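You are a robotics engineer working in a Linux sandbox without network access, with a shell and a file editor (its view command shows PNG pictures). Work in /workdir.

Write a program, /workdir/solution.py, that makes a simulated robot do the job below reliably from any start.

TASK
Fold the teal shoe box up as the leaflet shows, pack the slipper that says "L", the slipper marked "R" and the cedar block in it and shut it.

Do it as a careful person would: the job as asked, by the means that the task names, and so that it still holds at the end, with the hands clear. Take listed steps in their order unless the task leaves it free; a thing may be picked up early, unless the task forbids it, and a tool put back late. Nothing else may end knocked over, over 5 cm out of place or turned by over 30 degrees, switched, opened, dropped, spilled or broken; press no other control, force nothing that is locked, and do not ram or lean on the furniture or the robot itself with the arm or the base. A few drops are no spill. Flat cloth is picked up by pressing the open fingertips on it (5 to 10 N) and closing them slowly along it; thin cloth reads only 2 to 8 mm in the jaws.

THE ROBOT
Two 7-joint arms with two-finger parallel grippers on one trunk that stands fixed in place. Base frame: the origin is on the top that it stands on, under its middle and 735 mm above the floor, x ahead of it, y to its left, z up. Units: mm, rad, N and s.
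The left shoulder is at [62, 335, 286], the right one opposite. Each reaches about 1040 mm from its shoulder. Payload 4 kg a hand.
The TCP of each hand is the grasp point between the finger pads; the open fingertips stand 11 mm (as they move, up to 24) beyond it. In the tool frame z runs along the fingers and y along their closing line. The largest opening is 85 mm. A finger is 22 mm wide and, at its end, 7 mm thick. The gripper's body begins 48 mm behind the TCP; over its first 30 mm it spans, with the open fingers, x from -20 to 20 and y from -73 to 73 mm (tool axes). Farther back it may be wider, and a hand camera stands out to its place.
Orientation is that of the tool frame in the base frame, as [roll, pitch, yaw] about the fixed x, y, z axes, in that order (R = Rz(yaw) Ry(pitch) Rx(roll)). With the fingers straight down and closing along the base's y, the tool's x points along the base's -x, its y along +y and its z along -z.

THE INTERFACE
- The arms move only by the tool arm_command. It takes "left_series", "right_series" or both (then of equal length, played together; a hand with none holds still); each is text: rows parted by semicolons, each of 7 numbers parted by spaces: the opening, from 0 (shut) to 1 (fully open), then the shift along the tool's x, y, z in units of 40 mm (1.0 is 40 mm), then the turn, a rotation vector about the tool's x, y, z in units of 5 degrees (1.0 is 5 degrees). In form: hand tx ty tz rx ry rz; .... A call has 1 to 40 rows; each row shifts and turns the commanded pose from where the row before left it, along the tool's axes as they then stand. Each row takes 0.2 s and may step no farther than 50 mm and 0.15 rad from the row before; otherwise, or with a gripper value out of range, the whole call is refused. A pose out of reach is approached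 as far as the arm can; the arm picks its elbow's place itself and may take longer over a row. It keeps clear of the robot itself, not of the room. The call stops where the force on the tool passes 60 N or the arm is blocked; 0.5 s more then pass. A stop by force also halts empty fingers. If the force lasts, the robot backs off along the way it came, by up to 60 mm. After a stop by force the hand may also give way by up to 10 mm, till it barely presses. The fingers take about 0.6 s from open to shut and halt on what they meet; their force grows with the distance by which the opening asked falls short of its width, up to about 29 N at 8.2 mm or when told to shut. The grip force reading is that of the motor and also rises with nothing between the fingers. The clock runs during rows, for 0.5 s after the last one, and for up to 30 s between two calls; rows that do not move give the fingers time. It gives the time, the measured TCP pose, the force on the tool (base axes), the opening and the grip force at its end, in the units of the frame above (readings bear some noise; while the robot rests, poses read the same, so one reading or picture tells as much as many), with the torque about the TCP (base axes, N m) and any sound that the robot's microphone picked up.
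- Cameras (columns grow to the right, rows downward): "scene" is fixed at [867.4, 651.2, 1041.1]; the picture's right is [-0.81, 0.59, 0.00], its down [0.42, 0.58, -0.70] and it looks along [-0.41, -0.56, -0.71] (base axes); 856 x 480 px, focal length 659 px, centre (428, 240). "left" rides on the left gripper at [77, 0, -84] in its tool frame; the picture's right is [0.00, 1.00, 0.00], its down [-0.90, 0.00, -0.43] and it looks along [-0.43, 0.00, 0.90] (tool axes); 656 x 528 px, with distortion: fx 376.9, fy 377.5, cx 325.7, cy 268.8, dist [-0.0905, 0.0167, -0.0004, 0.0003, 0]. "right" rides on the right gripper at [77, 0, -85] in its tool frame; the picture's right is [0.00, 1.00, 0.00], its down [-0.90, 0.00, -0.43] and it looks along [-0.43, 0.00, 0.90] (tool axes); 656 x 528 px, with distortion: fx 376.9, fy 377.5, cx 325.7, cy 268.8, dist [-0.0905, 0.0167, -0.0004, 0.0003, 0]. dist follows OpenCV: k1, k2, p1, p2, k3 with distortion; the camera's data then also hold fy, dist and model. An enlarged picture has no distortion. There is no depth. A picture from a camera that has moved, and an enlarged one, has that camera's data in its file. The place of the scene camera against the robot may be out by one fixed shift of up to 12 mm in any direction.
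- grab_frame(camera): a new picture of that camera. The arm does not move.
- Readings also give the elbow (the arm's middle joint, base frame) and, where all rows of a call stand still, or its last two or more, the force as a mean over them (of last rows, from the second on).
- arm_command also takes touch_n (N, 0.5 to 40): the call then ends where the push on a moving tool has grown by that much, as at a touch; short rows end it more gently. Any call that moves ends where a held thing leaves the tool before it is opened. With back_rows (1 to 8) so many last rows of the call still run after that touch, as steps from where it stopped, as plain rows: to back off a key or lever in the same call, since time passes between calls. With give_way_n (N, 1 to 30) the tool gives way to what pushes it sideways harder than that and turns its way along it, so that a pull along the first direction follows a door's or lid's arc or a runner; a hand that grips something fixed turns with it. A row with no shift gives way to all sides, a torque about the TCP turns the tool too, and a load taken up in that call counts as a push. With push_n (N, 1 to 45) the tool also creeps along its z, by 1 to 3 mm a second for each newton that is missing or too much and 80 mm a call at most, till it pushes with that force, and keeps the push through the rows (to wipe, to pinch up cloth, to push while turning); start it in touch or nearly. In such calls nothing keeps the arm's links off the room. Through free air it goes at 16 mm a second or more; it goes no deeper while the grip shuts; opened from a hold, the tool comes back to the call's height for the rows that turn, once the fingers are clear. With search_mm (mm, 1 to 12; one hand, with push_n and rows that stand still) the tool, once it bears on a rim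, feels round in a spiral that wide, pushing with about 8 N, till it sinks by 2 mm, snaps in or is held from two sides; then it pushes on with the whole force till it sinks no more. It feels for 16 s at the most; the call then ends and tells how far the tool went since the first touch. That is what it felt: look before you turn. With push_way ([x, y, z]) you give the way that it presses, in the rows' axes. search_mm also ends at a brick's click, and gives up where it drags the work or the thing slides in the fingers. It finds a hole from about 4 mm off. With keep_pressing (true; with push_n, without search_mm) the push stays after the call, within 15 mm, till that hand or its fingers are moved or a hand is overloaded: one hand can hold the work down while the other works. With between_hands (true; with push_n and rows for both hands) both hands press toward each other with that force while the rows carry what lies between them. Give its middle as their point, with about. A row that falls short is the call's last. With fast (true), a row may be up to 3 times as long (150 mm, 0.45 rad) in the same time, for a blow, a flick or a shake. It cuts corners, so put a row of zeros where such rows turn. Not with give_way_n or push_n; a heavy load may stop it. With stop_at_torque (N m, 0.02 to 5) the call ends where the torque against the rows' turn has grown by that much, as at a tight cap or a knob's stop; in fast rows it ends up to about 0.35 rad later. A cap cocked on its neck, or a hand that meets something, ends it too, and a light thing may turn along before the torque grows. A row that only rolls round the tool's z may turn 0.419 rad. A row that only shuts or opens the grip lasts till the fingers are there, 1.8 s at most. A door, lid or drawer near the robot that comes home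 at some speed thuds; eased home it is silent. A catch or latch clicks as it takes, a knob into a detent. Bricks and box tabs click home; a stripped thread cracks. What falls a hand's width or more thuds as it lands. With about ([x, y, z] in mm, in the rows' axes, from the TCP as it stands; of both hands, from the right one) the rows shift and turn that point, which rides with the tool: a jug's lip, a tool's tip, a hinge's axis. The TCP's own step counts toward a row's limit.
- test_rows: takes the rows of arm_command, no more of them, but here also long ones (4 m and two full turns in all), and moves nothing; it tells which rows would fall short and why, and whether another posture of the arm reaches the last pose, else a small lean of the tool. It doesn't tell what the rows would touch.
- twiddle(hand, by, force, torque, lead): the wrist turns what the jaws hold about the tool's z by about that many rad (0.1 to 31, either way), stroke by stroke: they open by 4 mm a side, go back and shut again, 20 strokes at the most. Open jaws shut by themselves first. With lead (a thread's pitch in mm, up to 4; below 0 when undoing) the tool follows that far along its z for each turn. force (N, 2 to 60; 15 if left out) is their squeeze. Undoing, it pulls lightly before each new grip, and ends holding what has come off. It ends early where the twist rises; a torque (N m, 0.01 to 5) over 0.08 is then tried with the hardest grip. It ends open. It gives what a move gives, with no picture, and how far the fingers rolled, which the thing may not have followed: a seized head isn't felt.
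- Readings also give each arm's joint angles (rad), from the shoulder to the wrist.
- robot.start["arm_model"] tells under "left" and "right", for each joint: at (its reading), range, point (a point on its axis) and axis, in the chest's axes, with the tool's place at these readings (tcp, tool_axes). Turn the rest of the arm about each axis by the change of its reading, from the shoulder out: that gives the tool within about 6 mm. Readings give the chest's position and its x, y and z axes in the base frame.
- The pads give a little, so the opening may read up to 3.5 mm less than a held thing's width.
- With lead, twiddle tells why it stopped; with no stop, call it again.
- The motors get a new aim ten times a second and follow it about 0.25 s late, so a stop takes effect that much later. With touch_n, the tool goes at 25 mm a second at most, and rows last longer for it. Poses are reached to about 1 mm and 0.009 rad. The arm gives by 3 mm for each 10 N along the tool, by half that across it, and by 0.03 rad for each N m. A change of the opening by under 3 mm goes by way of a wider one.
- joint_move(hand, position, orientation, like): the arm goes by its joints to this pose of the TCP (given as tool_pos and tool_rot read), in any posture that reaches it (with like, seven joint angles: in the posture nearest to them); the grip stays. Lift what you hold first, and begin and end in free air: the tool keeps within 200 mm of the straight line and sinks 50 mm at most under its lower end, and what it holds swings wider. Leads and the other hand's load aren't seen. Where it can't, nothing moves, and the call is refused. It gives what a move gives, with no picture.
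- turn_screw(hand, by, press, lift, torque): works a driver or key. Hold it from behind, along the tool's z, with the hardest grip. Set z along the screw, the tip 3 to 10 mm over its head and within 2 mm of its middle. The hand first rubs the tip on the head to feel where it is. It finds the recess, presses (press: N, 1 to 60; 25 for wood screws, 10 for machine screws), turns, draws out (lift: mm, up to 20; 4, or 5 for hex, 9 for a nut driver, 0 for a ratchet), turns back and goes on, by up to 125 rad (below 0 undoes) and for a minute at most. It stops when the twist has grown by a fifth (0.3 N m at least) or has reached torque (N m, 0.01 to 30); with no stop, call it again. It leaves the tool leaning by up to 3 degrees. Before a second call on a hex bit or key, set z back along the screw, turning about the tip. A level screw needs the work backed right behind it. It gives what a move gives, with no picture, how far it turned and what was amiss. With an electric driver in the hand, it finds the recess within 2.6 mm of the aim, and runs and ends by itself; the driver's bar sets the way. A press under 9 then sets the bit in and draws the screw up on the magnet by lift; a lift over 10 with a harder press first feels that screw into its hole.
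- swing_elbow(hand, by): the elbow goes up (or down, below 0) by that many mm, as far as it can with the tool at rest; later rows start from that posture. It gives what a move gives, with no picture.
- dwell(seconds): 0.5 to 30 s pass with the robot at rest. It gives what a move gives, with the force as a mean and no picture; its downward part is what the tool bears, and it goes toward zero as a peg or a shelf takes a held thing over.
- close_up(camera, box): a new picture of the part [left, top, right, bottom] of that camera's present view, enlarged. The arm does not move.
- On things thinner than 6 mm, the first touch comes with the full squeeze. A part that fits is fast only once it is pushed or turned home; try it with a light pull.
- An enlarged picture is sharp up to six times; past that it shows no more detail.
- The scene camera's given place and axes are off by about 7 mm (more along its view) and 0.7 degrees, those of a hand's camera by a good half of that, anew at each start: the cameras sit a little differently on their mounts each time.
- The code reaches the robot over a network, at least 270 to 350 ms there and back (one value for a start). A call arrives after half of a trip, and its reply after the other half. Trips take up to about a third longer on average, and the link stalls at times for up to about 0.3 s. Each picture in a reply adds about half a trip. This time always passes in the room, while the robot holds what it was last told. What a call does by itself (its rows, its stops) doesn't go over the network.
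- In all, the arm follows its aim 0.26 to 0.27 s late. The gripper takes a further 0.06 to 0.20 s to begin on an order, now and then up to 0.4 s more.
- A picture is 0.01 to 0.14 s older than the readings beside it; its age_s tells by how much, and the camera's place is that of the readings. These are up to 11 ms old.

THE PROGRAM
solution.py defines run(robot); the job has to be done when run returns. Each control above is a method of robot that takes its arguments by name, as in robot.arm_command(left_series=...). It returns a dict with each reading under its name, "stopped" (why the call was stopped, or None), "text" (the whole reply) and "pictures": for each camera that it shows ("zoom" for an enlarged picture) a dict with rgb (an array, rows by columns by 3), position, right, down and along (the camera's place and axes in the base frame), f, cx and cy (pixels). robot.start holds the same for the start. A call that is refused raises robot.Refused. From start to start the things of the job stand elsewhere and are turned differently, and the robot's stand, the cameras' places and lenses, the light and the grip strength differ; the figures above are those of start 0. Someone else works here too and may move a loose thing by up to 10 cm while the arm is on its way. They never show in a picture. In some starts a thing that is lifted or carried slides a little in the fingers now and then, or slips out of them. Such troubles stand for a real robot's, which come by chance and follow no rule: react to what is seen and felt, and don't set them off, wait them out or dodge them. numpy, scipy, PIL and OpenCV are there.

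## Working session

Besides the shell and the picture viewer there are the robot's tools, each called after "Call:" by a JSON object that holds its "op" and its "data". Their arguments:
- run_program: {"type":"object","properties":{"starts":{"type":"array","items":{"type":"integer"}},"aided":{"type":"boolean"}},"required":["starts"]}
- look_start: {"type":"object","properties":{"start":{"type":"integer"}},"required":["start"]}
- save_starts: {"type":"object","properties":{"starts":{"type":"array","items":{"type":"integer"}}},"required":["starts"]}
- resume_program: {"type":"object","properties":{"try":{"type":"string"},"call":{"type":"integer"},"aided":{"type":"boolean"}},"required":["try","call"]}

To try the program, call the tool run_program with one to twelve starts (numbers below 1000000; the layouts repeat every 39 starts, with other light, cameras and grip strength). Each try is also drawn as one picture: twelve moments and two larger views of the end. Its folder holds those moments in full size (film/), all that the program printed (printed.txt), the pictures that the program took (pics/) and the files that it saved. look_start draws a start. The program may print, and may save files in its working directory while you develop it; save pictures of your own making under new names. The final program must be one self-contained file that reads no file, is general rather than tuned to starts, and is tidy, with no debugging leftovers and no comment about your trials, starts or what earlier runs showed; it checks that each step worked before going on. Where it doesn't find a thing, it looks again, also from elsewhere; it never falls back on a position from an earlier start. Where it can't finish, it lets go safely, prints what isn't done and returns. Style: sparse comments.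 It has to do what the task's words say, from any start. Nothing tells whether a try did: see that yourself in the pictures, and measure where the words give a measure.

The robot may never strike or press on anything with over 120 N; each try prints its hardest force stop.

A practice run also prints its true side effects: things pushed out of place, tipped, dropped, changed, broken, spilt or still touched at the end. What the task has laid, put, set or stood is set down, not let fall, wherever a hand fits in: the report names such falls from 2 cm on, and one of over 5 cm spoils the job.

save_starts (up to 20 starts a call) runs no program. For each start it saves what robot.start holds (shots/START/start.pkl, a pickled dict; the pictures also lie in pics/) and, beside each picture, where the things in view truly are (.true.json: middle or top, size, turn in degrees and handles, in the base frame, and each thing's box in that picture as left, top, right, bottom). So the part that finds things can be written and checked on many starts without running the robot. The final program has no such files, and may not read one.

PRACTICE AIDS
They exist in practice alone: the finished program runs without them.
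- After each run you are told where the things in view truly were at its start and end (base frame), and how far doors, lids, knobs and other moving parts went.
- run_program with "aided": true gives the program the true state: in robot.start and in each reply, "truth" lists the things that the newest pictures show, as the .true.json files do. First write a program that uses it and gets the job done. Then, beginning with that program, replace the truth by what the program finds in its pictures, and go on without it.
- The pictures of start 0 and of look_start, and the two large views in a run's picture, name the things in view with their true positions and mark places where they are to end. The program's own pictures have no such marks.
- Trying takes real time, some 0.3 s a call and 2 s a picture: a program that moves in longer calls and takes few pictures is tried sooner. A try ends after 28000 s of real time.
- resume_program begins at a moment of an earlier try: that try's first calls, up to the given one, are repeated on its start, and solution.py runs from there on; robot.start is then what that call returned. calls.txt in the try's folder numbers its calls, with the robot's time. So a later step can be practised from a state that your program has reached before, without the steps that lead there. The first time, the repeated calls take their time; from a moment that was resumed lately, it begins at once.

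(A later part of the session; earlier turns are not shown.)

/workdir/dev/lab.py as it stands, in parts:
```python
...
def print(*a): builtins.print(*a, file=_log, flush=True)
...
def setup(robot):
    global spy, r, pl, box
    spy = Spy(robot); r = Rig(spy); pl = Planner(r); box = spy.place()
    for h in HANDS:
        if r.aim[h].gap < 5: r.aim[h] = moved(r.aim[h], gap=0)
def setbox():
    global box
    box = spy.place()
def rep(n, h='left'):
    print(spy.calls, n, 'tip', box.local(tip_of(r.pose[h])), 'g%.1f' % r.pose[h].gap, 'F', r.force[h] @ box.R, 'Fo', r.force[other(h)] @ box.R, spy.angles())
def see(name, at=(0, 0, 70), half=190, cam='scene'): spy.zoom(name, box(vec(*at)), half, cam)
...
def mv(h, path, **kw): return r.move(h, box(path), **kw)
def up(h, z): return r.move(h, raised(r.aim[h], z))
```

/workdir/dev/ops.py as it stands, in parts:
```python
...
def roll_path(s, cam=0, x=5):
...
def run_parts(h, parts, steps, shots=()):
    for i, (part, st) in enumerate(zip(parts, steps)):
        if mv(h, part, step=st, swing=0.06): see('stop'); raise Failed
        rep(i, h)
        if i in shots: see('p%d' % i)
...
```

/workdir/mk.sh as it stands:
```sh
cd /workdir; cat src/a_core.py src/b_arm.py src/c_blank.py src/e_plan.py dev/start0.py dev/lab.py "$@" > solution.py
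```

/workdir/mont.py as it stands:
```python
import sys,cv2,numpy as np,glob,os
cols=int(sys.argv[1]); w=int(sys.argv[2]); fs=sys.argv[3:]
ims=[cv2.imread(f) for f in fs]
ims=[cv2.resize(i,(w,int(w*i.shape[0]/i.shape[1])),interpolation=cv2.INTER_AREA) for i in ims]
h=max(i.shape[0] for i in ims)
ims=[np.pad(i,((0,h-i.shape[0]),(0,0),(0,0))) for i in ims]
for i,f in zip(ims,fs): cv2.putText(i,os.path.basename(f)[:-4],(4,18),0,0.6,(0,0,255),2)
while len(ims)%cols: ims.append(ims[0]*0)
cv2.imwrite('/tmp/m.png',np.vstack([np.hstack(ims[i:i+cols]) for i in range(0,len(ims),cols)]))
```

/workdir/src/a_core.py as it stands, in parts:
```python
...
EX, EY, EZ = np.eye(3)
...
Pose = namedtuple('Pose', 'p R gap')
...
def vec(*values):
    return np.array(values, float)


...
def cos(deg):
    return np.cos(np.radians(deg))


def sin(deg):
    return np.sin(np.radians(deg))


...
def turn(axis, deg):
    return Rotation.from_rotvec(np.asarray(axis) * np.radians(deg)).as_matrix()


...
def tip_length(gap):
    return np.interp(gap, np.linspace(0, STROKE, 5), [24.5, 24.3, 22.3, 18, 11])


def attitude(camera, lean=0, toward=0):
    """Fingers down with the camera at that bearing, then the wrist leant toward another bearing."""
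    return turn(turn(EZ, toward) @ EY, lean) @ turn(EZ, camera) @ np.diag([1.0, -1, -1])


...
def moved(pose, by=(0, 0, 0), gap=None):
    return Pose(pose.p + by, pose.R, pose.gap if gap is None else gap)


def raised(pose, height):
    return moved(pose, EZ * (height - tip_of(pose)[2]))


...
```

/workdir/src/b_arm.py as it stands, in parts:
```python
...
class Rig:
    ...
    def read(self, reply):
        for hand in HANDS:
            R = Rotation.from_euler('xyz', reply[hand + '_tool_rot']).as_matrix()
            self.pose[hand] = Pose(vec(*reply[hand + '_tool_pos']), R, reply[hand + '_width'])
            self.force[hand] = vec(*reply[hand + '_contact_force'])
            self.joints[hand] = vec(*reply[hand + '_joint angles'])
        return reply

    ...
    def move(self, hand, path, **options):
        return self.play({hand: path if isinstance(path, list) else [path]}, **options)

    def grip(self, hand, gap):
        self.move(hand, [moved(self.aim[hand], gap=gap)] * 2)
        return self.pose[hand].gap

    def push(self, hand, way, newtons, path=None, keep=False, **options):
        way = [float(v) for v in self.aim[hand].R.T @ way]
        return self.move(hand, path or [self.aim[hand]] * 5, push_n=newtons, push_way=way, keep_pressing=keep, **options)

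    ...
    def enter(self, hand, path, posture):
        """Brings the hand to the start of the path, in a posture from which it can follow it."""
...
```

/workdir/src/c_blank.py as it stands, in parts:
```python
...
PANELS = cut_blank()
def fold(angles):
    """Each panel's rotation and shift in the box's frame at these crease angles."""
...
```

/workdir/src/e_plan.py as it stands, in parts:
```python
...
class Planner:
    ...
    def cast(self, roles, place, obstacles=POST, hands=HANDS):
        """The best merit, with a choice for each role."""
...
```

View /tmp/m.png

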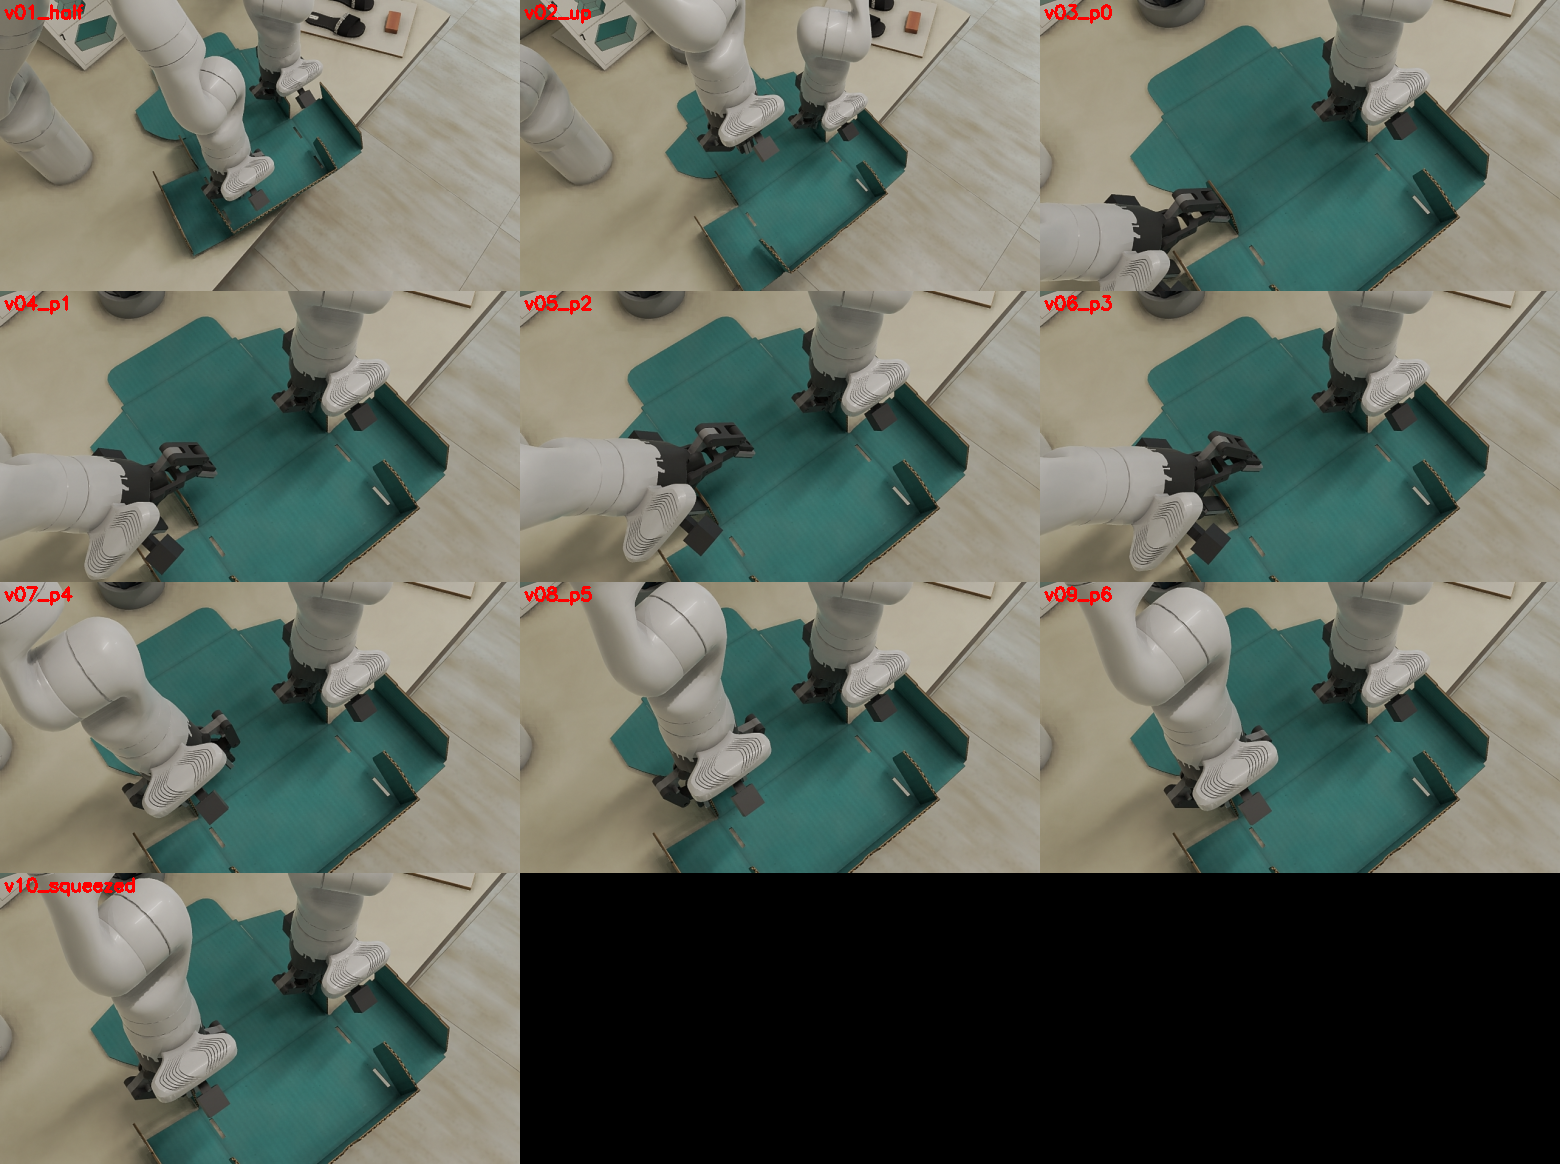

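```bash
cd /workdir
cat > chk.py <<'E'
import pickle,sys
for f in ('a_core','b_arm','c_blank','e_plan'): exec(open(f'/workdir/src/{f}.py').read())
def hand_boxes(gap):
    t=tip_length(gap); g=gap/2; B=[]
    for s in (1,-1):
        Y=lambda a,b: sorted((s*a,s*b))
        B+=[('tip',[-11,11],Y(g,g+6.5),[t-6,t]),('pad',[-11,11],Y(g,g+12.5),[t-44,t-6])]
        for k in range(6):
            u=(k+.5)/6; B.append(('link',[-20,20],Y(g*(1-u)+8*u if k<4 else 0,(g+28)*(1-u)+(62+11*gap/85)*u+3),[(t-44)*(1-(k+1)/6)-62*(k+1)/6,(t-44)*(1-k/6)-62*k/6]))
    B+=[('palm',[-20,20],[-62-11*gap/85,62+11*gap/85],[-78,-62]),('palm',[-20,20],[-30,30],[-62,-48]),('body',[-40,40],[-40,40],[-330,-78]),('aux',[-55,0],[-25,25],[-121,-80]),('cam',[0,95],[-24,24],[-125,-78])]
    return B
def cloud(angles,d=3):
    out={}
    for n,(R,sh) in fold(angles).items():
        o=PANELS[n].outline; lo,hi=o.min(0),o.max(0); poly=o[:,:2].astype(np.float32)
        pts=[(x,y,1.5) for x in np.arange(lo[0],hi[0],d) for y in np.arange(lo[1],hi[1],d) if cv2.pointPolygonTest(poly,(x,y),False)>=0]
        pts+=[a+(b-a)*t for a,b in zip(o,np.roll(o,1,0)) for t in np.linspace(0,1,int(np.linalg.norm(b-a)/d)+2)]
        out[n]=np.array(pts)@R.T+sh
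    return out
def hit(pose,angles,lim=10,C=None):
    C=C or cloud(angles); res={}
    for n,P in C.items():
        L=(P-pose.p)@pose.R
        for part,*b in hand_boxes(pose.gap):
            b=np.array(b); q=np.abs(L-b.mean(1))-(b[:,1]-b[:,0])/2
            d=(np.linalg.norm(np.maximum(q,0),axis=1)+np.minimum(q.max(1),0)).min()-1.5
            if d<lim: res[n,part]=min(res.get((n,part),99),d)
    for part,*b in hand_boxes(pose.gap):
        z=min((pose.p+pose.R@np.array(c))[2] for c in itertools.product(*b))
        if z<lim: res['table',part]=min(z,res.get(('table',part),99))
    return ' '.join(f"{n if isinstance(n,str) else n[0]+'%+d'%n[1]}/{p}:{d:.0f}" for (n,p),d in res.items())
def state(**k):
    a={}
    for n,v in k.items():
        n=n.replace('_',' ')
        if n in PANELS: a[n]=v
        else: a[n,1],a[n,-1]=v if isinstance(v,tuple) else (v,v)
    return a
E
cat >> dev/ops.py <<'E'
def swung(pose, pivot, axis, deg):
    R = turn(axis, deg); return Pose(pivot + R @ (pose.p - pivot), R @ pose.R, pose.gap)
BACK = vec(-74, 0, 1.5)
def ear_swing(s, a0, a1, lean, h=45, rr=56):
    g = Pose(vec(-74 - h * cos(a0) + rr * sin(a0), 105 * s, 1.5 + h * sin(a0) + rr * cos(a0)), attitude(180, lean, 0), 40)
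    return [raised(g, 190), g] + [swung(moved(g, gap=0), BACK, EY, a) for a in np.linspace(0, a1 - a0, 6)]
def back_up(s):
    a, b = cast({l: ear_swing(s, 0, 48, l) for l in (0,)}, {l: ear_swing(-s, 48, 90, l) for l in (-10, 0)})
    mv(a.hand, a.path[1], step=30); r.grip(a.hand, 0); rep('pinch', a.hand)
    mv(a.hand, a.path[2:], swing=0.06); rep('half', a.hand); see('half', half=280)
    mv(b.hand, b.path[1], step=30); r.grip(b.hand, 0); rep('pinch', b.hand)
    r.grip(a.hand, 40); r.move(a.hand, moved(r.aim[a.hand], -r.aim[a.hand].R[:, 2] * 60)); up(a.hand, 190); rep('free', b.hand)
    mv(b.hand, b.path[2:], swing=0.06); rep('up', b.hand); r.push(b.hand, -EZ, 15, keep=True); rep('held', b.hand); see('up', half=280); setbox()
    return a.hand
def roll(h, s):
    parts = roll_path(s); c = pl.cast([{0: sum(parts, [])}], box, hands=[h])[1][0]; print(c.merit); r.enter(h, box(c.path), c.posture)
    run_parts(h, parts[1:], (25, 8, 8, 3, 5, 4, 3), (0, 1, 2, 4, 5, 6))
    r.grip(h, 0); rep('squeezed', h); see('squeezed')
E
cat > /tmp/t.py <<'E'
exec(open('/workdir/chk.py').read()); exec(open('/workdir/dev/ops.py').read())
for fw in (62,85):
  S=lambda b: state(front=fw,back=b,front_ear=88,back_ear=90,outer=15,inner=80)
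  for a0,a1,l in ((0,48,0),(0,48,10),(48,90,-10),(48,90,0)):
    p=ear_swing(1,a0,a1,l); print(fw,a0,l,'|',hit(p[1],S(a0)),'|',hit(p[-1],S(a1)))
E
python /tmp/t.py
cat > dev/e8.py <<'E'
def run(robot):
    setup(robot); h = back_up(1); roll(h, 1)
E
sh mk.sh dev/ops.py dev/e8.py
```

```text
62 0 0 |  | front ear+1/aux:4 back ear+1/tip:-2 back ear+1/pad:-2 back ear+1/link:4
62 0 10 |  | front ear+1/body:4 front ear+1/aux:-11 back ear+1/tip:-2 back ear+1/pad:-2 back ear+1/link:0
62 48 -10 |  | front ear+1/link:7 front ear+1/palm:7 front ear+1/body:8 front ear+1/aux:4 back ear+1/tip:-2 back ear+1/pad:-2 back ear+1/link:4
62 48 0 |  | front ear+1/link:-3 front ear+1/palm:-3 front ear+1/body:-4 front ear+1/aux:-7 back ear+1/tip:-2 back ear+1/pad:-2 back ear+1/link:3
85 0 0 |  | back ear+1/tip:-2 back ear+1/pad:-2 back ear+1/link:4
85 0 10 |  | front ear+1/body:10 front ear+1/aux:-4 back ear+1/tip:-2 back ear+1/pad:-2 back ear+1/link:0
85 48 -10 |  | front ear+1/pad:6 front ear+1/link:-3 front ear+1/palm:7 back ear+1/tip:-2 back ear+1/pad:-2 back ear+1/link:4
85 48 0 |  | front/aux:-2 front ear+1/pad:4 front ear+1/link:-3 front ear+1/palm:-2 front ear+1/body:5 front ear+1/aux:-2 back ear+1/tip:-2 back ear+1/pad:-2 back ear+1/link:3
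```

```bash
cd /workdir && ls && cat mk.sh last.sh && wc -l src/* dev/*
```

```text
chk.py
dev
fitk.py
last.sh
log.txt
mk.sh
mont.py
pics
rect.py
runs
shots
solution.py
src
start0
tab.py
top.py
trace.txt
cd /workdir; cat src/a_core.py src/b_arm.py src/c_blank.py src/e_plan.py dev/start0.py dev/lab.py "$@" > solution.py
d=$(ls -d /workdir/runs/* | sort -V | tail -1); cat $d/log.txt; tail -1 $d/calls.txt; ls $d/v*.png >/dev/null 2>&1 && python3 /workdir/mont.py ${2:-3} ${1:-520} $d/v*.png
  123 src/a_core.py
  197 src/b_arm.py
   53 src/c_blank.py
   47 src/e_plan.py
  136 dev/base.py
   31 dev/e1.py
   17 dev/e2.py
   24 dev/e3.py
   22 dev/e4.py
   37 dev/e5.py
    7 dev/e6.py
    6 dev/e7.py
    2 dev/e8.py
   30 dev/kin.py
   69 dev/lab.py
  200 dev/ops.py
    1 dev/start0.py
 1002 total
```

```bash
cd /workdir && cat src/a_core.py src/b_arm.py
```

```text
"""Folds the shoe box, packs the two slippers and the cedar block, and shuts the lid."""
import itertools
import re
from collections import namedtuple

import cv2
import numpy as np
from scipy.optimize import least_squares
from scipy.spatial.transform import Rotation

EX, EY, EZ = np.eye(3)
HANDS = ('left', 'right')
SIDES = (1, -1)
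STROKE = 85.0

Pose = namedtuple('Pose', 'p R gap')


class Failed(Exception):
    pass


# ---------------------------------------------------------------- geometry

def vec(*values):
    return np.array(values, float)


def unit(v):
    return np.asarray(v, float) / np.linalg.norm(v)


def cos(deg):
    return np.cos(np.radians(deg))


def sin(deg):
    return np.sin(np.radians(deg))


def bearing(v):
    return float(np.degrees(np.arctan2(v[1], v[0])))


def wrap(deg):
    return (deg + 180) % 360 - 180


def turn(axis, deg):
    return Rotation.from_rotvec(np.asarray(axis) * np.radians(deg)).as_matrix()


def rotvec(R):
    return Rotation.from_matrix(R).as_rotvec()


def other(hand):
    return HANDS[hand == 'left']


def tip_length(gap):
    return np.interp(gap, np.linspace(0, STROKE, 5), [24.5, 24.3, 22.3, 18, 11])


def attitude(camera, lean=0, toward=0):
    """Fingers down with the camera at that bearing, then the wrist leant toward another bearing."""
    return turn(turn(EZ, toward) @ EY, lean) @ turn(EZ, camera) @ np.diag([1.0, -1, -1])


def tip_at(point, R, gap=0, offset=(0, 0, 0)):
    """The pose that puts the fingertips' middle, or a point offset from it, on this point."""
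    return Pose(point - R @ (offset + EZ * tip_length(gap)), R, gap)


def tip_of(pose):
    return pose.p + pose.R[:, 2] * tip_length(pose.gap)


def moved(pose, by=(0, 0, 0), gap=None):
    return Pose(pose.p + by, pose.R, pose.gap if gap is None else gap)


def raised(pose, height):
    return moved(pose, EZ * (height - tip_of(pose)[2]))


def steps_between(a, b, step, swing):
    far = max(np.linalg.norm(b.p - a.p) / step, np.linalg.norm(rotvec(a.R.T @ b.R)) / swing)
    return max(1, int(np.ceil(far - 1e-6)))


def blend(a, b, n):
    spin = rotvec(a.R.T @ b.R)
    return [Pose(a.p + (b.p - a.p) * t, a.R @ Rotation.from_rotvec(spin * t).as_matrix(), b.gap)
            for t in np.arange(1, n + 1) / n]


def densify(path, step, swing):
    return path[:1] + [pose for a, b in zip(path, path[1:]) for pose in blend(a, b, steps_between(a, b, step, swing))]


class Place:
    """Where a thing stands on the table; maps its own frame to the base frame."""

    def __init__(self, x, y, angle):
        self.c, self.angle, self.R = vec(x, y, 0), float(angle), turn(EZ, angle)

    def __call__(self, what):
        if isinstance(what, Pose):
            return Pose(self(what.p), self.R @ what.R, what.gap)
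        if isinstance(what, list):
            return [self(item) for item in what]
        return what @ self.R.T + self.c

    def local(self, what):
        if isinstance(what, Pose):
            return Pose(self.local(what.p), self.R.T @ what.R, what.gap)
        return (what - self.c) @ self.R

    def apart(self, place):
        return np.linalg.norm(place.c - self.c) + 2 * abs(wrap(place.angle - self.angle))


# ---------------------------------------------------------------- arms

# Balls (x, y, z, radius) in the tool frame that cover the hand, its camera and the wrist.
HAND_BALLS = np.array([
    [0, 0, -112, 46], [70, 0, -100, 30], [0, 38, -66, 25], [0, -38, -66, 25],
    [0, 0, -170, 45], [0, 0, -240, 45], [0, 0, -309, 55],
    [0, 20, -40, 20], [0, -20, -40, 20], [0, 0, -12, 15], [0, 0, 12, 13]], float)
LINK_RADII = vec(55, 55, 60, 50, 48, 48, 48)
RADII = np.r_[LINK_RADII, HAND_BALLS[:, 3]]
BULKY = len(RADII) - 4
WRIST = 309.5


class Arm:
    """Kinematics of one arm, worked out for many postures at once."""

    def __init__(self, start, hand):
        model, chest = start['arm_model'][hand], np.array(start['chest position'])
        self.at, self.range = np.array(model['at']), np.array(model['range'])
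        self.points = np.array(model['point']) + chest
        self.axes = np.array([unit(a) for a in model['axis']])
        self.cross = np.array([np.cross(np.eye(3), a) for a in self.axes])
        self.tcp = np.array(model['tcp']) + chest
        self.tool = Rotation.from_matrix(np.array(model['tool_axes']).T).as_matrix()
        self.shoulder = vec(*self.points[0, :2], self.points[1, 2])

    def forward(self, q):
        d = (q - self.at)[:, :, None, None]
        joints = np.eye(3) + np.sin(d) * self.cross + (1 - np.cos(d)) * (self.cross @ self.cross)
        R, shift = np.eye(3), np.zeros(3)
        points, axes = np.empty((2, len(q), 7, 3))
        for i in range(7):
            points[:, i], axes[:, i] = R @ self.points[i] + shift, R @ self.axes[i]
            R = R @ joints[:, i]
            shift = points[:, i] - R @ self.points[i]
        return R @ self.tcp + shift, R @ self.tool, points, axes

    def inverse(self, q, p, R, rounds):
        for _ in range(rounds):
            tcp, tool, points, axes = self.forward(q)
            twist = 0.5 * np.cross(tool, R, axis=1).sum(2)
            error = np.hstack([(p - tcp) / 300, twist])
            J = np.concatenate([np.cross(axes, tcp[:, None] - points) / 300, axes], 2)
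            step = (J @ np.linalg.solve(J.transpose(0, 2, 1) @ J + 1e-4 * np.eye(6), error[..., None]))[..., 0]
            q = q + step / np.maximum(1, np.abs(step).max(1, keepdims=True) / 0.4)
        return q, np.abs(error).max(1)

    def balls(self, q):
        tcp, tool, points, _ = self.forward(q)
        shoulder, elbow, wrist = points[:, [1]], points[:, [3]], points[:, [5]]
        upper = shoulder + (elbow - shoulder) * vec(0.55, 0.78, 1)[:, None]
        lower = elbow + (wrist - elbow) * vec(0.2, 0.4, 0.6, 0.8)[:, None]
        return np.concatenate([upper, lower, tcp[:, None] + HAND_BALLS[:, :3] @ tool.transpose(0, 2, 1)], 1)

    def in_reach(self, path):
        far = [np.linalg.norm(pose.p - WRIST * pose.R[:, 2] - self.shoulder) for pose in path]
        return min(far) > 250 and max(far) < 730

    def follow(self, q, paths):
        """For each start posture and path: its slack to the joint limits (rad), its balls and its last posture."""
        slack, balls = np.full(len(q), 9.0), []
        for i in range(max(map(len, paths))):
            poses = [path[min(i, len(path) - 1)] for path in paths]
            q, error = self.inverse(q, np.array([a.p for a in poses]), np.array([a.R for a in poses]), 4)
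            balls.append(self.balls(q))
            room = np.minimum(q - self.range[:, 0], self.range[:, 1] - q)
            room[:, 3] = np.minimum(2 * room[:, 3], 0.6 * (q[:, 3] - 0.2))
            elbow = (balls[-1][:, 2, 2] - 250) / 400
            slack = np.minimum.reduce([slack, room.min(1), elbow, np.where(error > 0.01, -1, 9)])
        return slack, np.stack(balls, 1), q

    def postures(self, paths):
        """The best elbow-up posture to begin each path in, with its slack and its balls."""
        seeds = []
        for path, swivel in itertools.product(paths, (0, -0.6, 0.6)):
            reach = path[0].p - WRIST * path[0].R[:, 2] - self.shoulder
            seeds.append([np.radians(bearing(reach)) * self.axes[0, 2] + 0.8 * swivel, 0.5, swivel, 1.7, 0, 0.9, 0])
        q, tries = np.array(seeds), [path for path in paths for _ in range(3)]
        p, R = np.array([path[0].p for path in tries]), np.array([path[0].R for path in tries])
        off = self.forward(q)[1].transpose(0, 2, 1) @ R
        q[:, 6] = np.arctan2(off[:, 1, 0] - off[:, 0, 1], off[:, 0, 0] + off[:, 1, 1]) * (self.axes[6] @ self.tool[:, 2])
        q = (self.inverse(q, p, R, 12)[0] + np.pi) % (2 * np.pi) - np.pi
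        slack, balls, _ = self.follow(q, tries)
        merit = np.minimum(slack, 0.4) + balls[:, 0, 2, 2] / 2000
        best = merit.reshape(-1, 3).argmax(1) + 3 * np.arange(len(paths))
        return q[best], slack[best], balls[best]


def clearance(balls, radii, others, other_radii):
    """Least gap between two sets of balls."""
    a, b = balls.reshape(-1, 3), others.reshape(-1, 3)
    far = np.sqrt(np.maximum((a * a).sum(1)[:, None] + (b * b).sum(1) - 2 * a @ b.T, 0))
    return (far - np.resize(radii, len(a))[:, None] - np.resize(other_radii, len(b))).min()


class Rig:
    """Moves the arms through absolute poses and keeps the latest readings."""

    def __init__(self, robot):
        self.robot = robot
        self.arm = {hand: Arm(robot.start, hand) for hand in HANDS}
        self.pose, self.force, self.joints = {}, {}, {}
        self.read(robot.start)
        self.aim = {hand: moved(pose, gap=min(pose.gap, STROKE)) for hand, pose in self.pose.items()}
        self.unsure = set(HANDS)

    def read(self, reply):
        for hand in HANDS:
            R = Rotation.from_euler('xyz', reply[hand + '_tool_rot']).as_matrix()
            self.pose[hand] = Pose(vec(*reply[hand + '_tool_pos']), R, reply[hand + '_width'])
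            self.force[hand] = vec(*reply[hand + '_contact_force'])
            self.joints[hand] = vec(*reply[hand + '_joint angles'])
        return reply

    def picture(self, camera):
        return self.robot.grab_frame(camera=camera)['pictures'][camera]

    def play(self, paths, step=40, swing=0.13, **options):
        """Runs each hand through its poses, in step with the other; returns why it stopped short, or None."""
        rows = {hand: [self.aim[hand]] for hand in paths}
        for i in range(max(map(len, paths.values()))):
            goal = {hand: path[min(i, len(path) - 1)] for hand, path in paths.items()}
            n = max(steps_between(rows[hand][-1], goal[hand], step, swing) for hand in paths)
            for hand in paths:
                rows[hand] += blend(rows[hand][-1], goal[hand], n)
        while len(rows[hand]) > 1:
            series = {hand + '_series': '; '.join(map(self.row, poses, poses[1:41])) for hand, poses in rows.items()}
            stopped = self.read(self.robot.arm_command(**series, **options))['stopped']
            at_row = re.search(r'row (\d+)', stopped or '')
            done = min(int(at_row.group(1)) if at_row else 40, len(rows[hand]) - 1)
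            for hand in paths:
                self.aim[hand] = self.aim_after(hand, rows[hand][done], stopped, options)
                rows[hand] = [self.aim[hand]] + rows[hand][done + 1:]
            if stopped and 'left the tool' not in stopped:
                return stopped
        return None

    @staticmethod
    def row(a, b):
        values = [b.gap / STROKE, *(a.R.T @ (b.p - a.p) / 40), *(np.degrees(rotvec(a.R.T @ b.R)) / 5)]
        return ' '.join(f'{v:.5f}' for v in values)

    def aim_after(self, hand, asked, stopped, options):
        pose = self.pose[hand]
        if stopped or 'push_n' in options:
            self.unsure.add(hand)
        if stopped:
            return moved(pose, gap=asked.gap)
        if 'push_n' in options:
            way = asked.R @ options['push_way']
            give = 0.15 * (1 + options['push_way'][2] ** 2) * max(0, -self.force[hand] @ way)
            return moved(asked, way * ((pose.p - asked.p) @ way + give))
        return asked

    def move(self, hand, path, **options):
        return self.play({hand: path if isinstance(path, list) else [path]}, **options)

    def grip(self, hand, gap):
        self.move(hand, [moved(self.aim[hand], gap=gap)] * 2)
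        return self.pose[hand].gap

    def push(self, hand, way, newtons, path=None, keep=False, **options):
        way = [float(v) for v in self.aim[hand].R.T @ way]
        return self.move(hand, path or [self.aim[hand]] * 5, push_n=newtons, push_way=way, keep_pressing=keep, **options)

    def route(self, hand, pose, posture):
        """A straight way to the pose on which the wrist winds as it must to end in that posture."""
        q, start = self.joints[hand], self.aim[hand].p
        n = int(max(np.abs(posture - q).max() / 0.35, np.linalg.norm(pose.p - start) / 80)) + 1
        t = np.arange(1, n)[:, None] / n
        tools = self.arm[hand].forward(q + (posture - q) * t)[1]
        return [Pose(p, R, pose.gap) for p, R in zip(start + (pose.p - start) * t, tools)] + [pose]

    def jump(self, hand, pose, posture):
        self.read(self.robot.joint_move(
            hand=hand, position=pose.p.tolist(), like=posture.tolist(),
            orientation=Rotation.from_matrix(pose.R).as_euler('xyz').tolist()))
        self.aim[hand] = moved(pose, gap=self.aim[hand].gap)
        self.unsure.discard(hand)

    def slack(self, hand, path):
        return self.arm[hand].follow(self.joints[hand][None], [densify([self.aim[hand]] + path, 80, 0.35)])[0][0]

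    def enter(self, hand, path, posture):
        """Brings the hand to the start of the path, in a posture from which it can follow it."""
        route = self.route(hand, path[0], posture)
        if self.slack(hand, route) > 0:
            self.move(hand, route, step=48, swing=0.148)
        there = hand not in self.unsure and np.linalg.norm(self.pose[hand].p - path[0].p) < 6
        wanted = self.arm[hand].follow(posture[None], [densify(path, 80, 0.35)])[0][0]
        elbows = self.arm[hand].forward(np.array([self.joints[hand], posture]))[2][:, 3]
        if not there or np.linalg.norm(elbows[0] - elbows[1]) > 120 or self.slack(hand, path) < min(0.15, wanted - 0.03):
            self.jump(hand, path[0], posture)
        if self.aim[hand].gap != path[0].gap:
            self.grip(hand, path[0].gap)
```

```bash
cd /workdir && cat src/c_blank.py src/e_plan.py dev/start0.py dev/lab.py
```

```text
# ---------------------------------------------------------------- the blank

# The box's frame: x toward the front wall, z up. Each panel has its parent, a point on its crease,
# the way it lies from that crease when flat, and its outline. Folding the box up turns each by +90 degrees.
HALF_DEPTH, HALF_WIDTH, HEIGHT, CARD = 74.0, 108.0, 73.0, 3.0
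EAR_CREASE, WING_CREASE, LID_DEPTH, FLAP_DEPTH = 105.0, 97.5, 145.0, 70.0
Panel = namedtuple('Panel', 'parent pivot way outline')


def cut_blank():
    def mirrored(half):
        return half + [(x, -y) for x, y in half[::-1]]

    panels = {
        'base': (None, (0, 0), (1, 0), mirrored([(74, 108), (-74, 108)])),
        'front': ('base', (74, 0), (1, 0), mirrored([(136, 2), (139, 8), (147, 11), (147, 106), (74, 106)])),
        'back': ('base', (-74, 0), (-1, 0), mirrored([(-74, 106), (-147, 106)])),
        'lid': ('back', (-147, 0), (-1, 0), mirrored([(-147, 99), (-292, 99)])),
        'flap': ('lid', (-292, 0), (-1, 0), mirrored([(-292, 93), (-342, 93), (-356, 87), (-362, 73)]))}
    ear = [(144, 105), (141, 150), (127, 175), (81, 175), (77, 171), (77, 105)]
    for s in SIDES:
        for name, parent, crease, outline in (
                ('front ear', 'front', 105, ear),
                ('back ear', 'back', 105, [(-x, y) for x, y in ear[::-1]]),
                ('outer', 'base', 108, [(75, 108), (75, 181), (-75, 181), (-75, 108)]),
                ('top', ('outer', s), 181, [(71, 181), (71, 188), (-71, 188), (-71, 181)]),
                ('inner', ('top', s), 188, [(70.5, 188), (68, 260), (53, 260), (52, 263), (26, 263), (25, 260), (-25, 260),
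                                            (-26, 263), (-52, 263), (-53, 260), (-68, 260), (-70.5, 188)]),
                ('wing', 'lid', 97.5, [(-149, 97.5), (-155, 118), (-165, 130), (-178, 141), (-212, 161), (-263, 161),
                                       (-285, 100), (-285, 97.5)])):
            panels[name, s] = (parent, (0, s * crease), (0, s), [(x, s * y) for x, y in outline][::s])
    return {name: Panel(parent, vec(*pivot, CARD / 2), vec(*way, 0), np.array([(x, y, CARD / 2) for x, y in outline]))
            for name, (parent, pivot, way, outline) in panels.items()}


PANELS = cut_blank()


def fold(angles):
    """Each panel's rotation and shift in the box's frame at these crease angles."""
    frames = {'base': (np.eye(3), np.zeros(3))}
    for name, panel in PANELS.items():
        if panel.parent:
            R, shift = frames[panel.parent]
            own = R @ turn(np.cross(panel.way, EZ), angles.get(name, 0))
            frames[name] = own, shift + (R - own) @ panel.pivot
    return frames


def outlines(angles):
    return {name: PANELS[name].outline @ R.T + shift for name, (R, shift) in fold(angles).items()}


# ---------------------------------------------------------------- planning

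Choice = namedtuple('Choice', 'hand key path posture merit balls')
POST = np.array([[0, 0, z, 55 if z < 120 else 25] for z in range(30, 900, 30)], float)
GOOD = 0.2


class Planner:
    """Shares out the roles of a step between the hands. A role maps keys to the paths that would serve."""

    def __init__(self, rig):
        self.rig = rig
        self.span = (-900, 900)

    def options(self, hand, role, place, obstacles):
        arm = self.rig.arm[hand]
        ranked = [(rank, key) for rank, key in enumerate(role) if arm.in_reach(place(role[key]))]
        if not ranked:
            return []
        found = []
        postures = arm.postures([place(densify(role[key], 90, 0.4)) for _, key in ranked])
        for (rank, key), posture, slack, balls in zip(ranked, *postures):
            room = min(clearance(balls[:, :BULKY], RADII[:BULKY], obstacles[:, :3], obstacles[:, 3]),
                       (balls[..., 1] - RADII).min() - self.span[0], self.span[1] - (balls[..., 1] + RADII).max())
            travel = np.abs(posture - self.rig.joints[hand]).max()
            merit = min(slack, room / 80, 1.5 * GOOD) - 0.05 * rank / len(role) - 0.004 * travel
            found.append(Choice(hand, key, role[key], posture, merit, balls))
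        return sorted(found, key=lambda choice: -choice.merit)

    def cast(self, roles, place, obstacles=POST, hands=HANDS):
        """The best merit, with a choice for each role."""
        best = (-9, None)
        for hand in hands:
            firsts = self.options(hand, roles[0], place, obstacles)
            if not firsts or firsts[0].merit < best[0]:
                continue
            if len(roles) == 1:
                best = (firsts[0].merit, firsts[:1])
                continue
            for a, b in itertools.product(firsts, self.options(other(hand), roles[1], place, obstacles)):
                bonus = 0.05 * (a.merit + b.merit)
                if min(a.merit, b.merit) + bonus > best[0]:
                    merit = min(a.merit, b.merit, (clearance(a.balls, RADII, b.balls, RADII) - 10) / 80) + bonus
                    best = max(best, (merit, [a, b]), key=lambda found: found[0])
        return best


START0 = {'arm_model': {'left': {'at': [0.43005, 0.20787, -0.29531, 1.55107, 0.06109, 1.39155, 2.41135], 'range': [[-3.05433, 3.05433], [-2.19911, 2.19911], [-3.05433, 3.05433], [0.03491, 2.53073], [-3.05433, 3.05433], [-2.04204, 2.04204], [-3.05433, 3.05433]], 'point': [[60.0, 330.0, -128.3], [62.2, 334.9, 0.0], [104.4, 322.6, 205.9], [139.7, 299.7, 412.1], [288.3, 158.1, 375.4], [365.8, 88.4, 356.5], [365.7, 88.3, 189.0]], 'axis': [[0.0, 0.0, -1.0], [0.4169, 0.9089, 0.0], [0.1876, -0.0861, 0.9785], [0.6577, 0.7508, -0.0601], [0.7331, -0.6564, -0.1781], [0.6671, 0.745, 0.0], [0.0001, -0.0001, -1.0]], 'slides': [False, False, False, False, False, False, False], 'tcp': [365.7, 88.3, 47.0], 'tool_axes': [[-1.0, 0.0001, -0.0001], [0.0001, 1.0, -0.0001], [0.0001, -0.0001, -1.0]]}, 'right': {'at': [-0.59359, 0.58591, -1.31947, 1.45805, 0.56618, 1.52699, 2.43543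], 'range': [[-3.05433, 3.05433], [-2.19911, 2.19911], [-3.05433, 3.05433], [0.03491, 2.53073], [-3.05433, 3.05433], [-2.04204, 2.04204], [-3.05433, 3.05433]], 'point': [[60.0, -330.0, -128.3], [57.0, -334.5, 0.0], [149.9, -404.8, 175.3], [242.9, -465.7, 354.0], [398.1, -326.5, 348.5], [478.5, -257.7, 344.0], [478.6, -257.5, 176.5]], 'axis': [[0.0, 0.0, 1.0], [0.5593, 0.829, 0.0], [-0.4584, 0.3093, -0.8332], [-0.5299, 0.6576, 0.5356], [-0.7606, -0.6478, 0.0429], [-0.6484, 0.7613, -0.0004], [-0.001, -0.0004, 1.0]], 'slides': [False, False, False, False, False, False, False], 'tcp': [478.7, -257.5, 34.5], 'tool_axes': [[-1.0, 0.0007, -0.001], [0.0007, 1.0, 0.0004], [0.001, 0.0004, -1.0]]}}, 'chest position': [-0.0, 0.2, 285.8]}
import builtins, time
_log = open('log.txt', 'w')
def print(*a): builtins.print(*a, file=_log, flush=True)
np.set_printoptions(precision=1, suppress=True, linewidth=200)
class Spy:
    def __init__(s, robot):
        s.r = robot; s.truth = {}; s.fresh = []; s.Refused = robot.Refused; s.n = 0; s.calls = 0
        s.start = dict(robot.start); s.note(s.start)
        if 'left_tool_pos' not in s.start: s.start.update(s.dwell(seconds=0.5))
        if 'arm_model' not in s.start: s.start.update(START0)
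        s.scene = (robot.start.get('pictures') or {}).get('scene')
    def note(s, r):
        for t in r.get('truth') or []:
            n = t['name'].replace('teal shoe box', '').strip()
            if n != 'slipper': s.truth[n] = t
        if r.get('truth'):
            s.fresh = [t['name'].replace('teal shoe box', '').strip() for t in r['truth']]
            s.slippers = [t for t in r['truth'] if t['name'] == 'slipper']
        return r
    def __getattr__(s, name):
        def call(**kw):
            r = s.note(getattr(s.r, name)(**kw)); s.calls += 1
            if name not in ('grab_frame', 'close_up'):
                ex = [l for l in r['text'].split('\n') if not re.match('(left|right)[_ ]|chest|clock|stops so', l)]
                if ex: print('   >>', s.calls, name, ex)
            return r
        return call
    def angles(s):
        if '' not in s.truth: return ''
        b = s.truth['']; now = {k: round(t['now']) for k, t in sorted(s.truth.items()) if 'now' in t}
        old = s.__dict__.get('old', {}); s.old = now
        return f"box {[int(x) for x in b['centre']]} a{b['yaw'] - 90:.0f} t{b['tilt']} " + ' '.join(''.join(w[0] for w in k.split()) + '=%d' % v for k, v in now.items() if v != old.get(k, 0))
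    def place(s):
        b = s.truth['']; return Place(*b['centre'][:2], b['yaw'] - 90)
    def zoom(s, name, pt, half=190, cam='scene'):
        if cam == 'scene': p = s.scene = s.scene or s.grab_frame(camera='scene')['pictures']['scene']
        else: p = s.grab_frame(camera=cam)['pictures'][cam]
        d = np.asarray(pt) - p['position']; z = d @ p['along']
        u = p['cx'] + p['f'] * (d @ p['right']) / z; v = p['cy'] + p['f'] * (d @ p['down']) / z; k = half * p['f'] / z
        H, W = p['rgb'].shape[:2]; s.n += 1
        r = s.close_up(camera=cam, box=[int(max(0, u - k)), int(max(0, v - k)), int(min(W, u + k)), int(min(H, v + k))])
        cv2.imwrite('v%02d_%s.png' % (s.n, name), r['pictures']['zoom']['rgb'][:, :, ::-1])
def setup(robot):
    global spy, r, pl, box
    spy = Spy(robot); r = Rig(spy); pl = Planner(r); box = spy.place()
    for h in HANDS:
        if r.aim[h].gap < 5: r.aim[h] = moved(r.aim[h], gap=0)
def setbox():
    global box
    box = spy.place()
def rep(n, h='left'):
    print(spy.calls, n, 'tip', box.local(tip_of(r.pose[h])), 'g%.1f' % r.pose[h].gap, 'F', r.force[h] @ box.R, 'Fo', r.force[other(h)] @ box.R, spy.angles())
def see(name, at=(0, 0, 70), half=190, cam='scene'): spy.zoom(name, box(vec(*at)), half, cam)
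WORLD = Place(0, 0, 0)
def park(h, z=300):
    s = 1 if h == 'left' else -1
    role = {a: [tip_at(vec(380, 400 * s, z), attitude(a), r.aim[h].gap)] for a in (0, 90 * s, -90 * s)}
    c = pl.cast([role], WORLD, hands=[h])[1][0]; r.enter(h, c.path, c.posture)
def cast(*roles, hands=HANDS):
    t = time.time(); m, cs_ = pl.cast(roles, box, hands=hands)
    print('cast %.2f' % m, [(c.hand, c.key, round(float(c.merit), 2)) for c in cs_], '%.1fs' % (time.time() - t))
    if len(cs_) == 1: park(other(cs_[0].hand))
    else:
        room = lambda c: clearance(c.balls[0], RADII, r.arm[other(c.hand)].balls(r.joints[other(c.hand)][None]), RADII)
        if max(map(room, cs_)) < 40: park(cs_[0].hand)
    for c in (cs_ if len(cs_) == 1 else sorted(cs_, key=lambda c: -room(c))): r.enter(c.hand, box(c.path), c.posture)
    return cs_
def mv(h, path, **kw): return r.move(h, box(path), **kw)
def up(h, z): return r.move(h, raised(r.aim[h], z))
```

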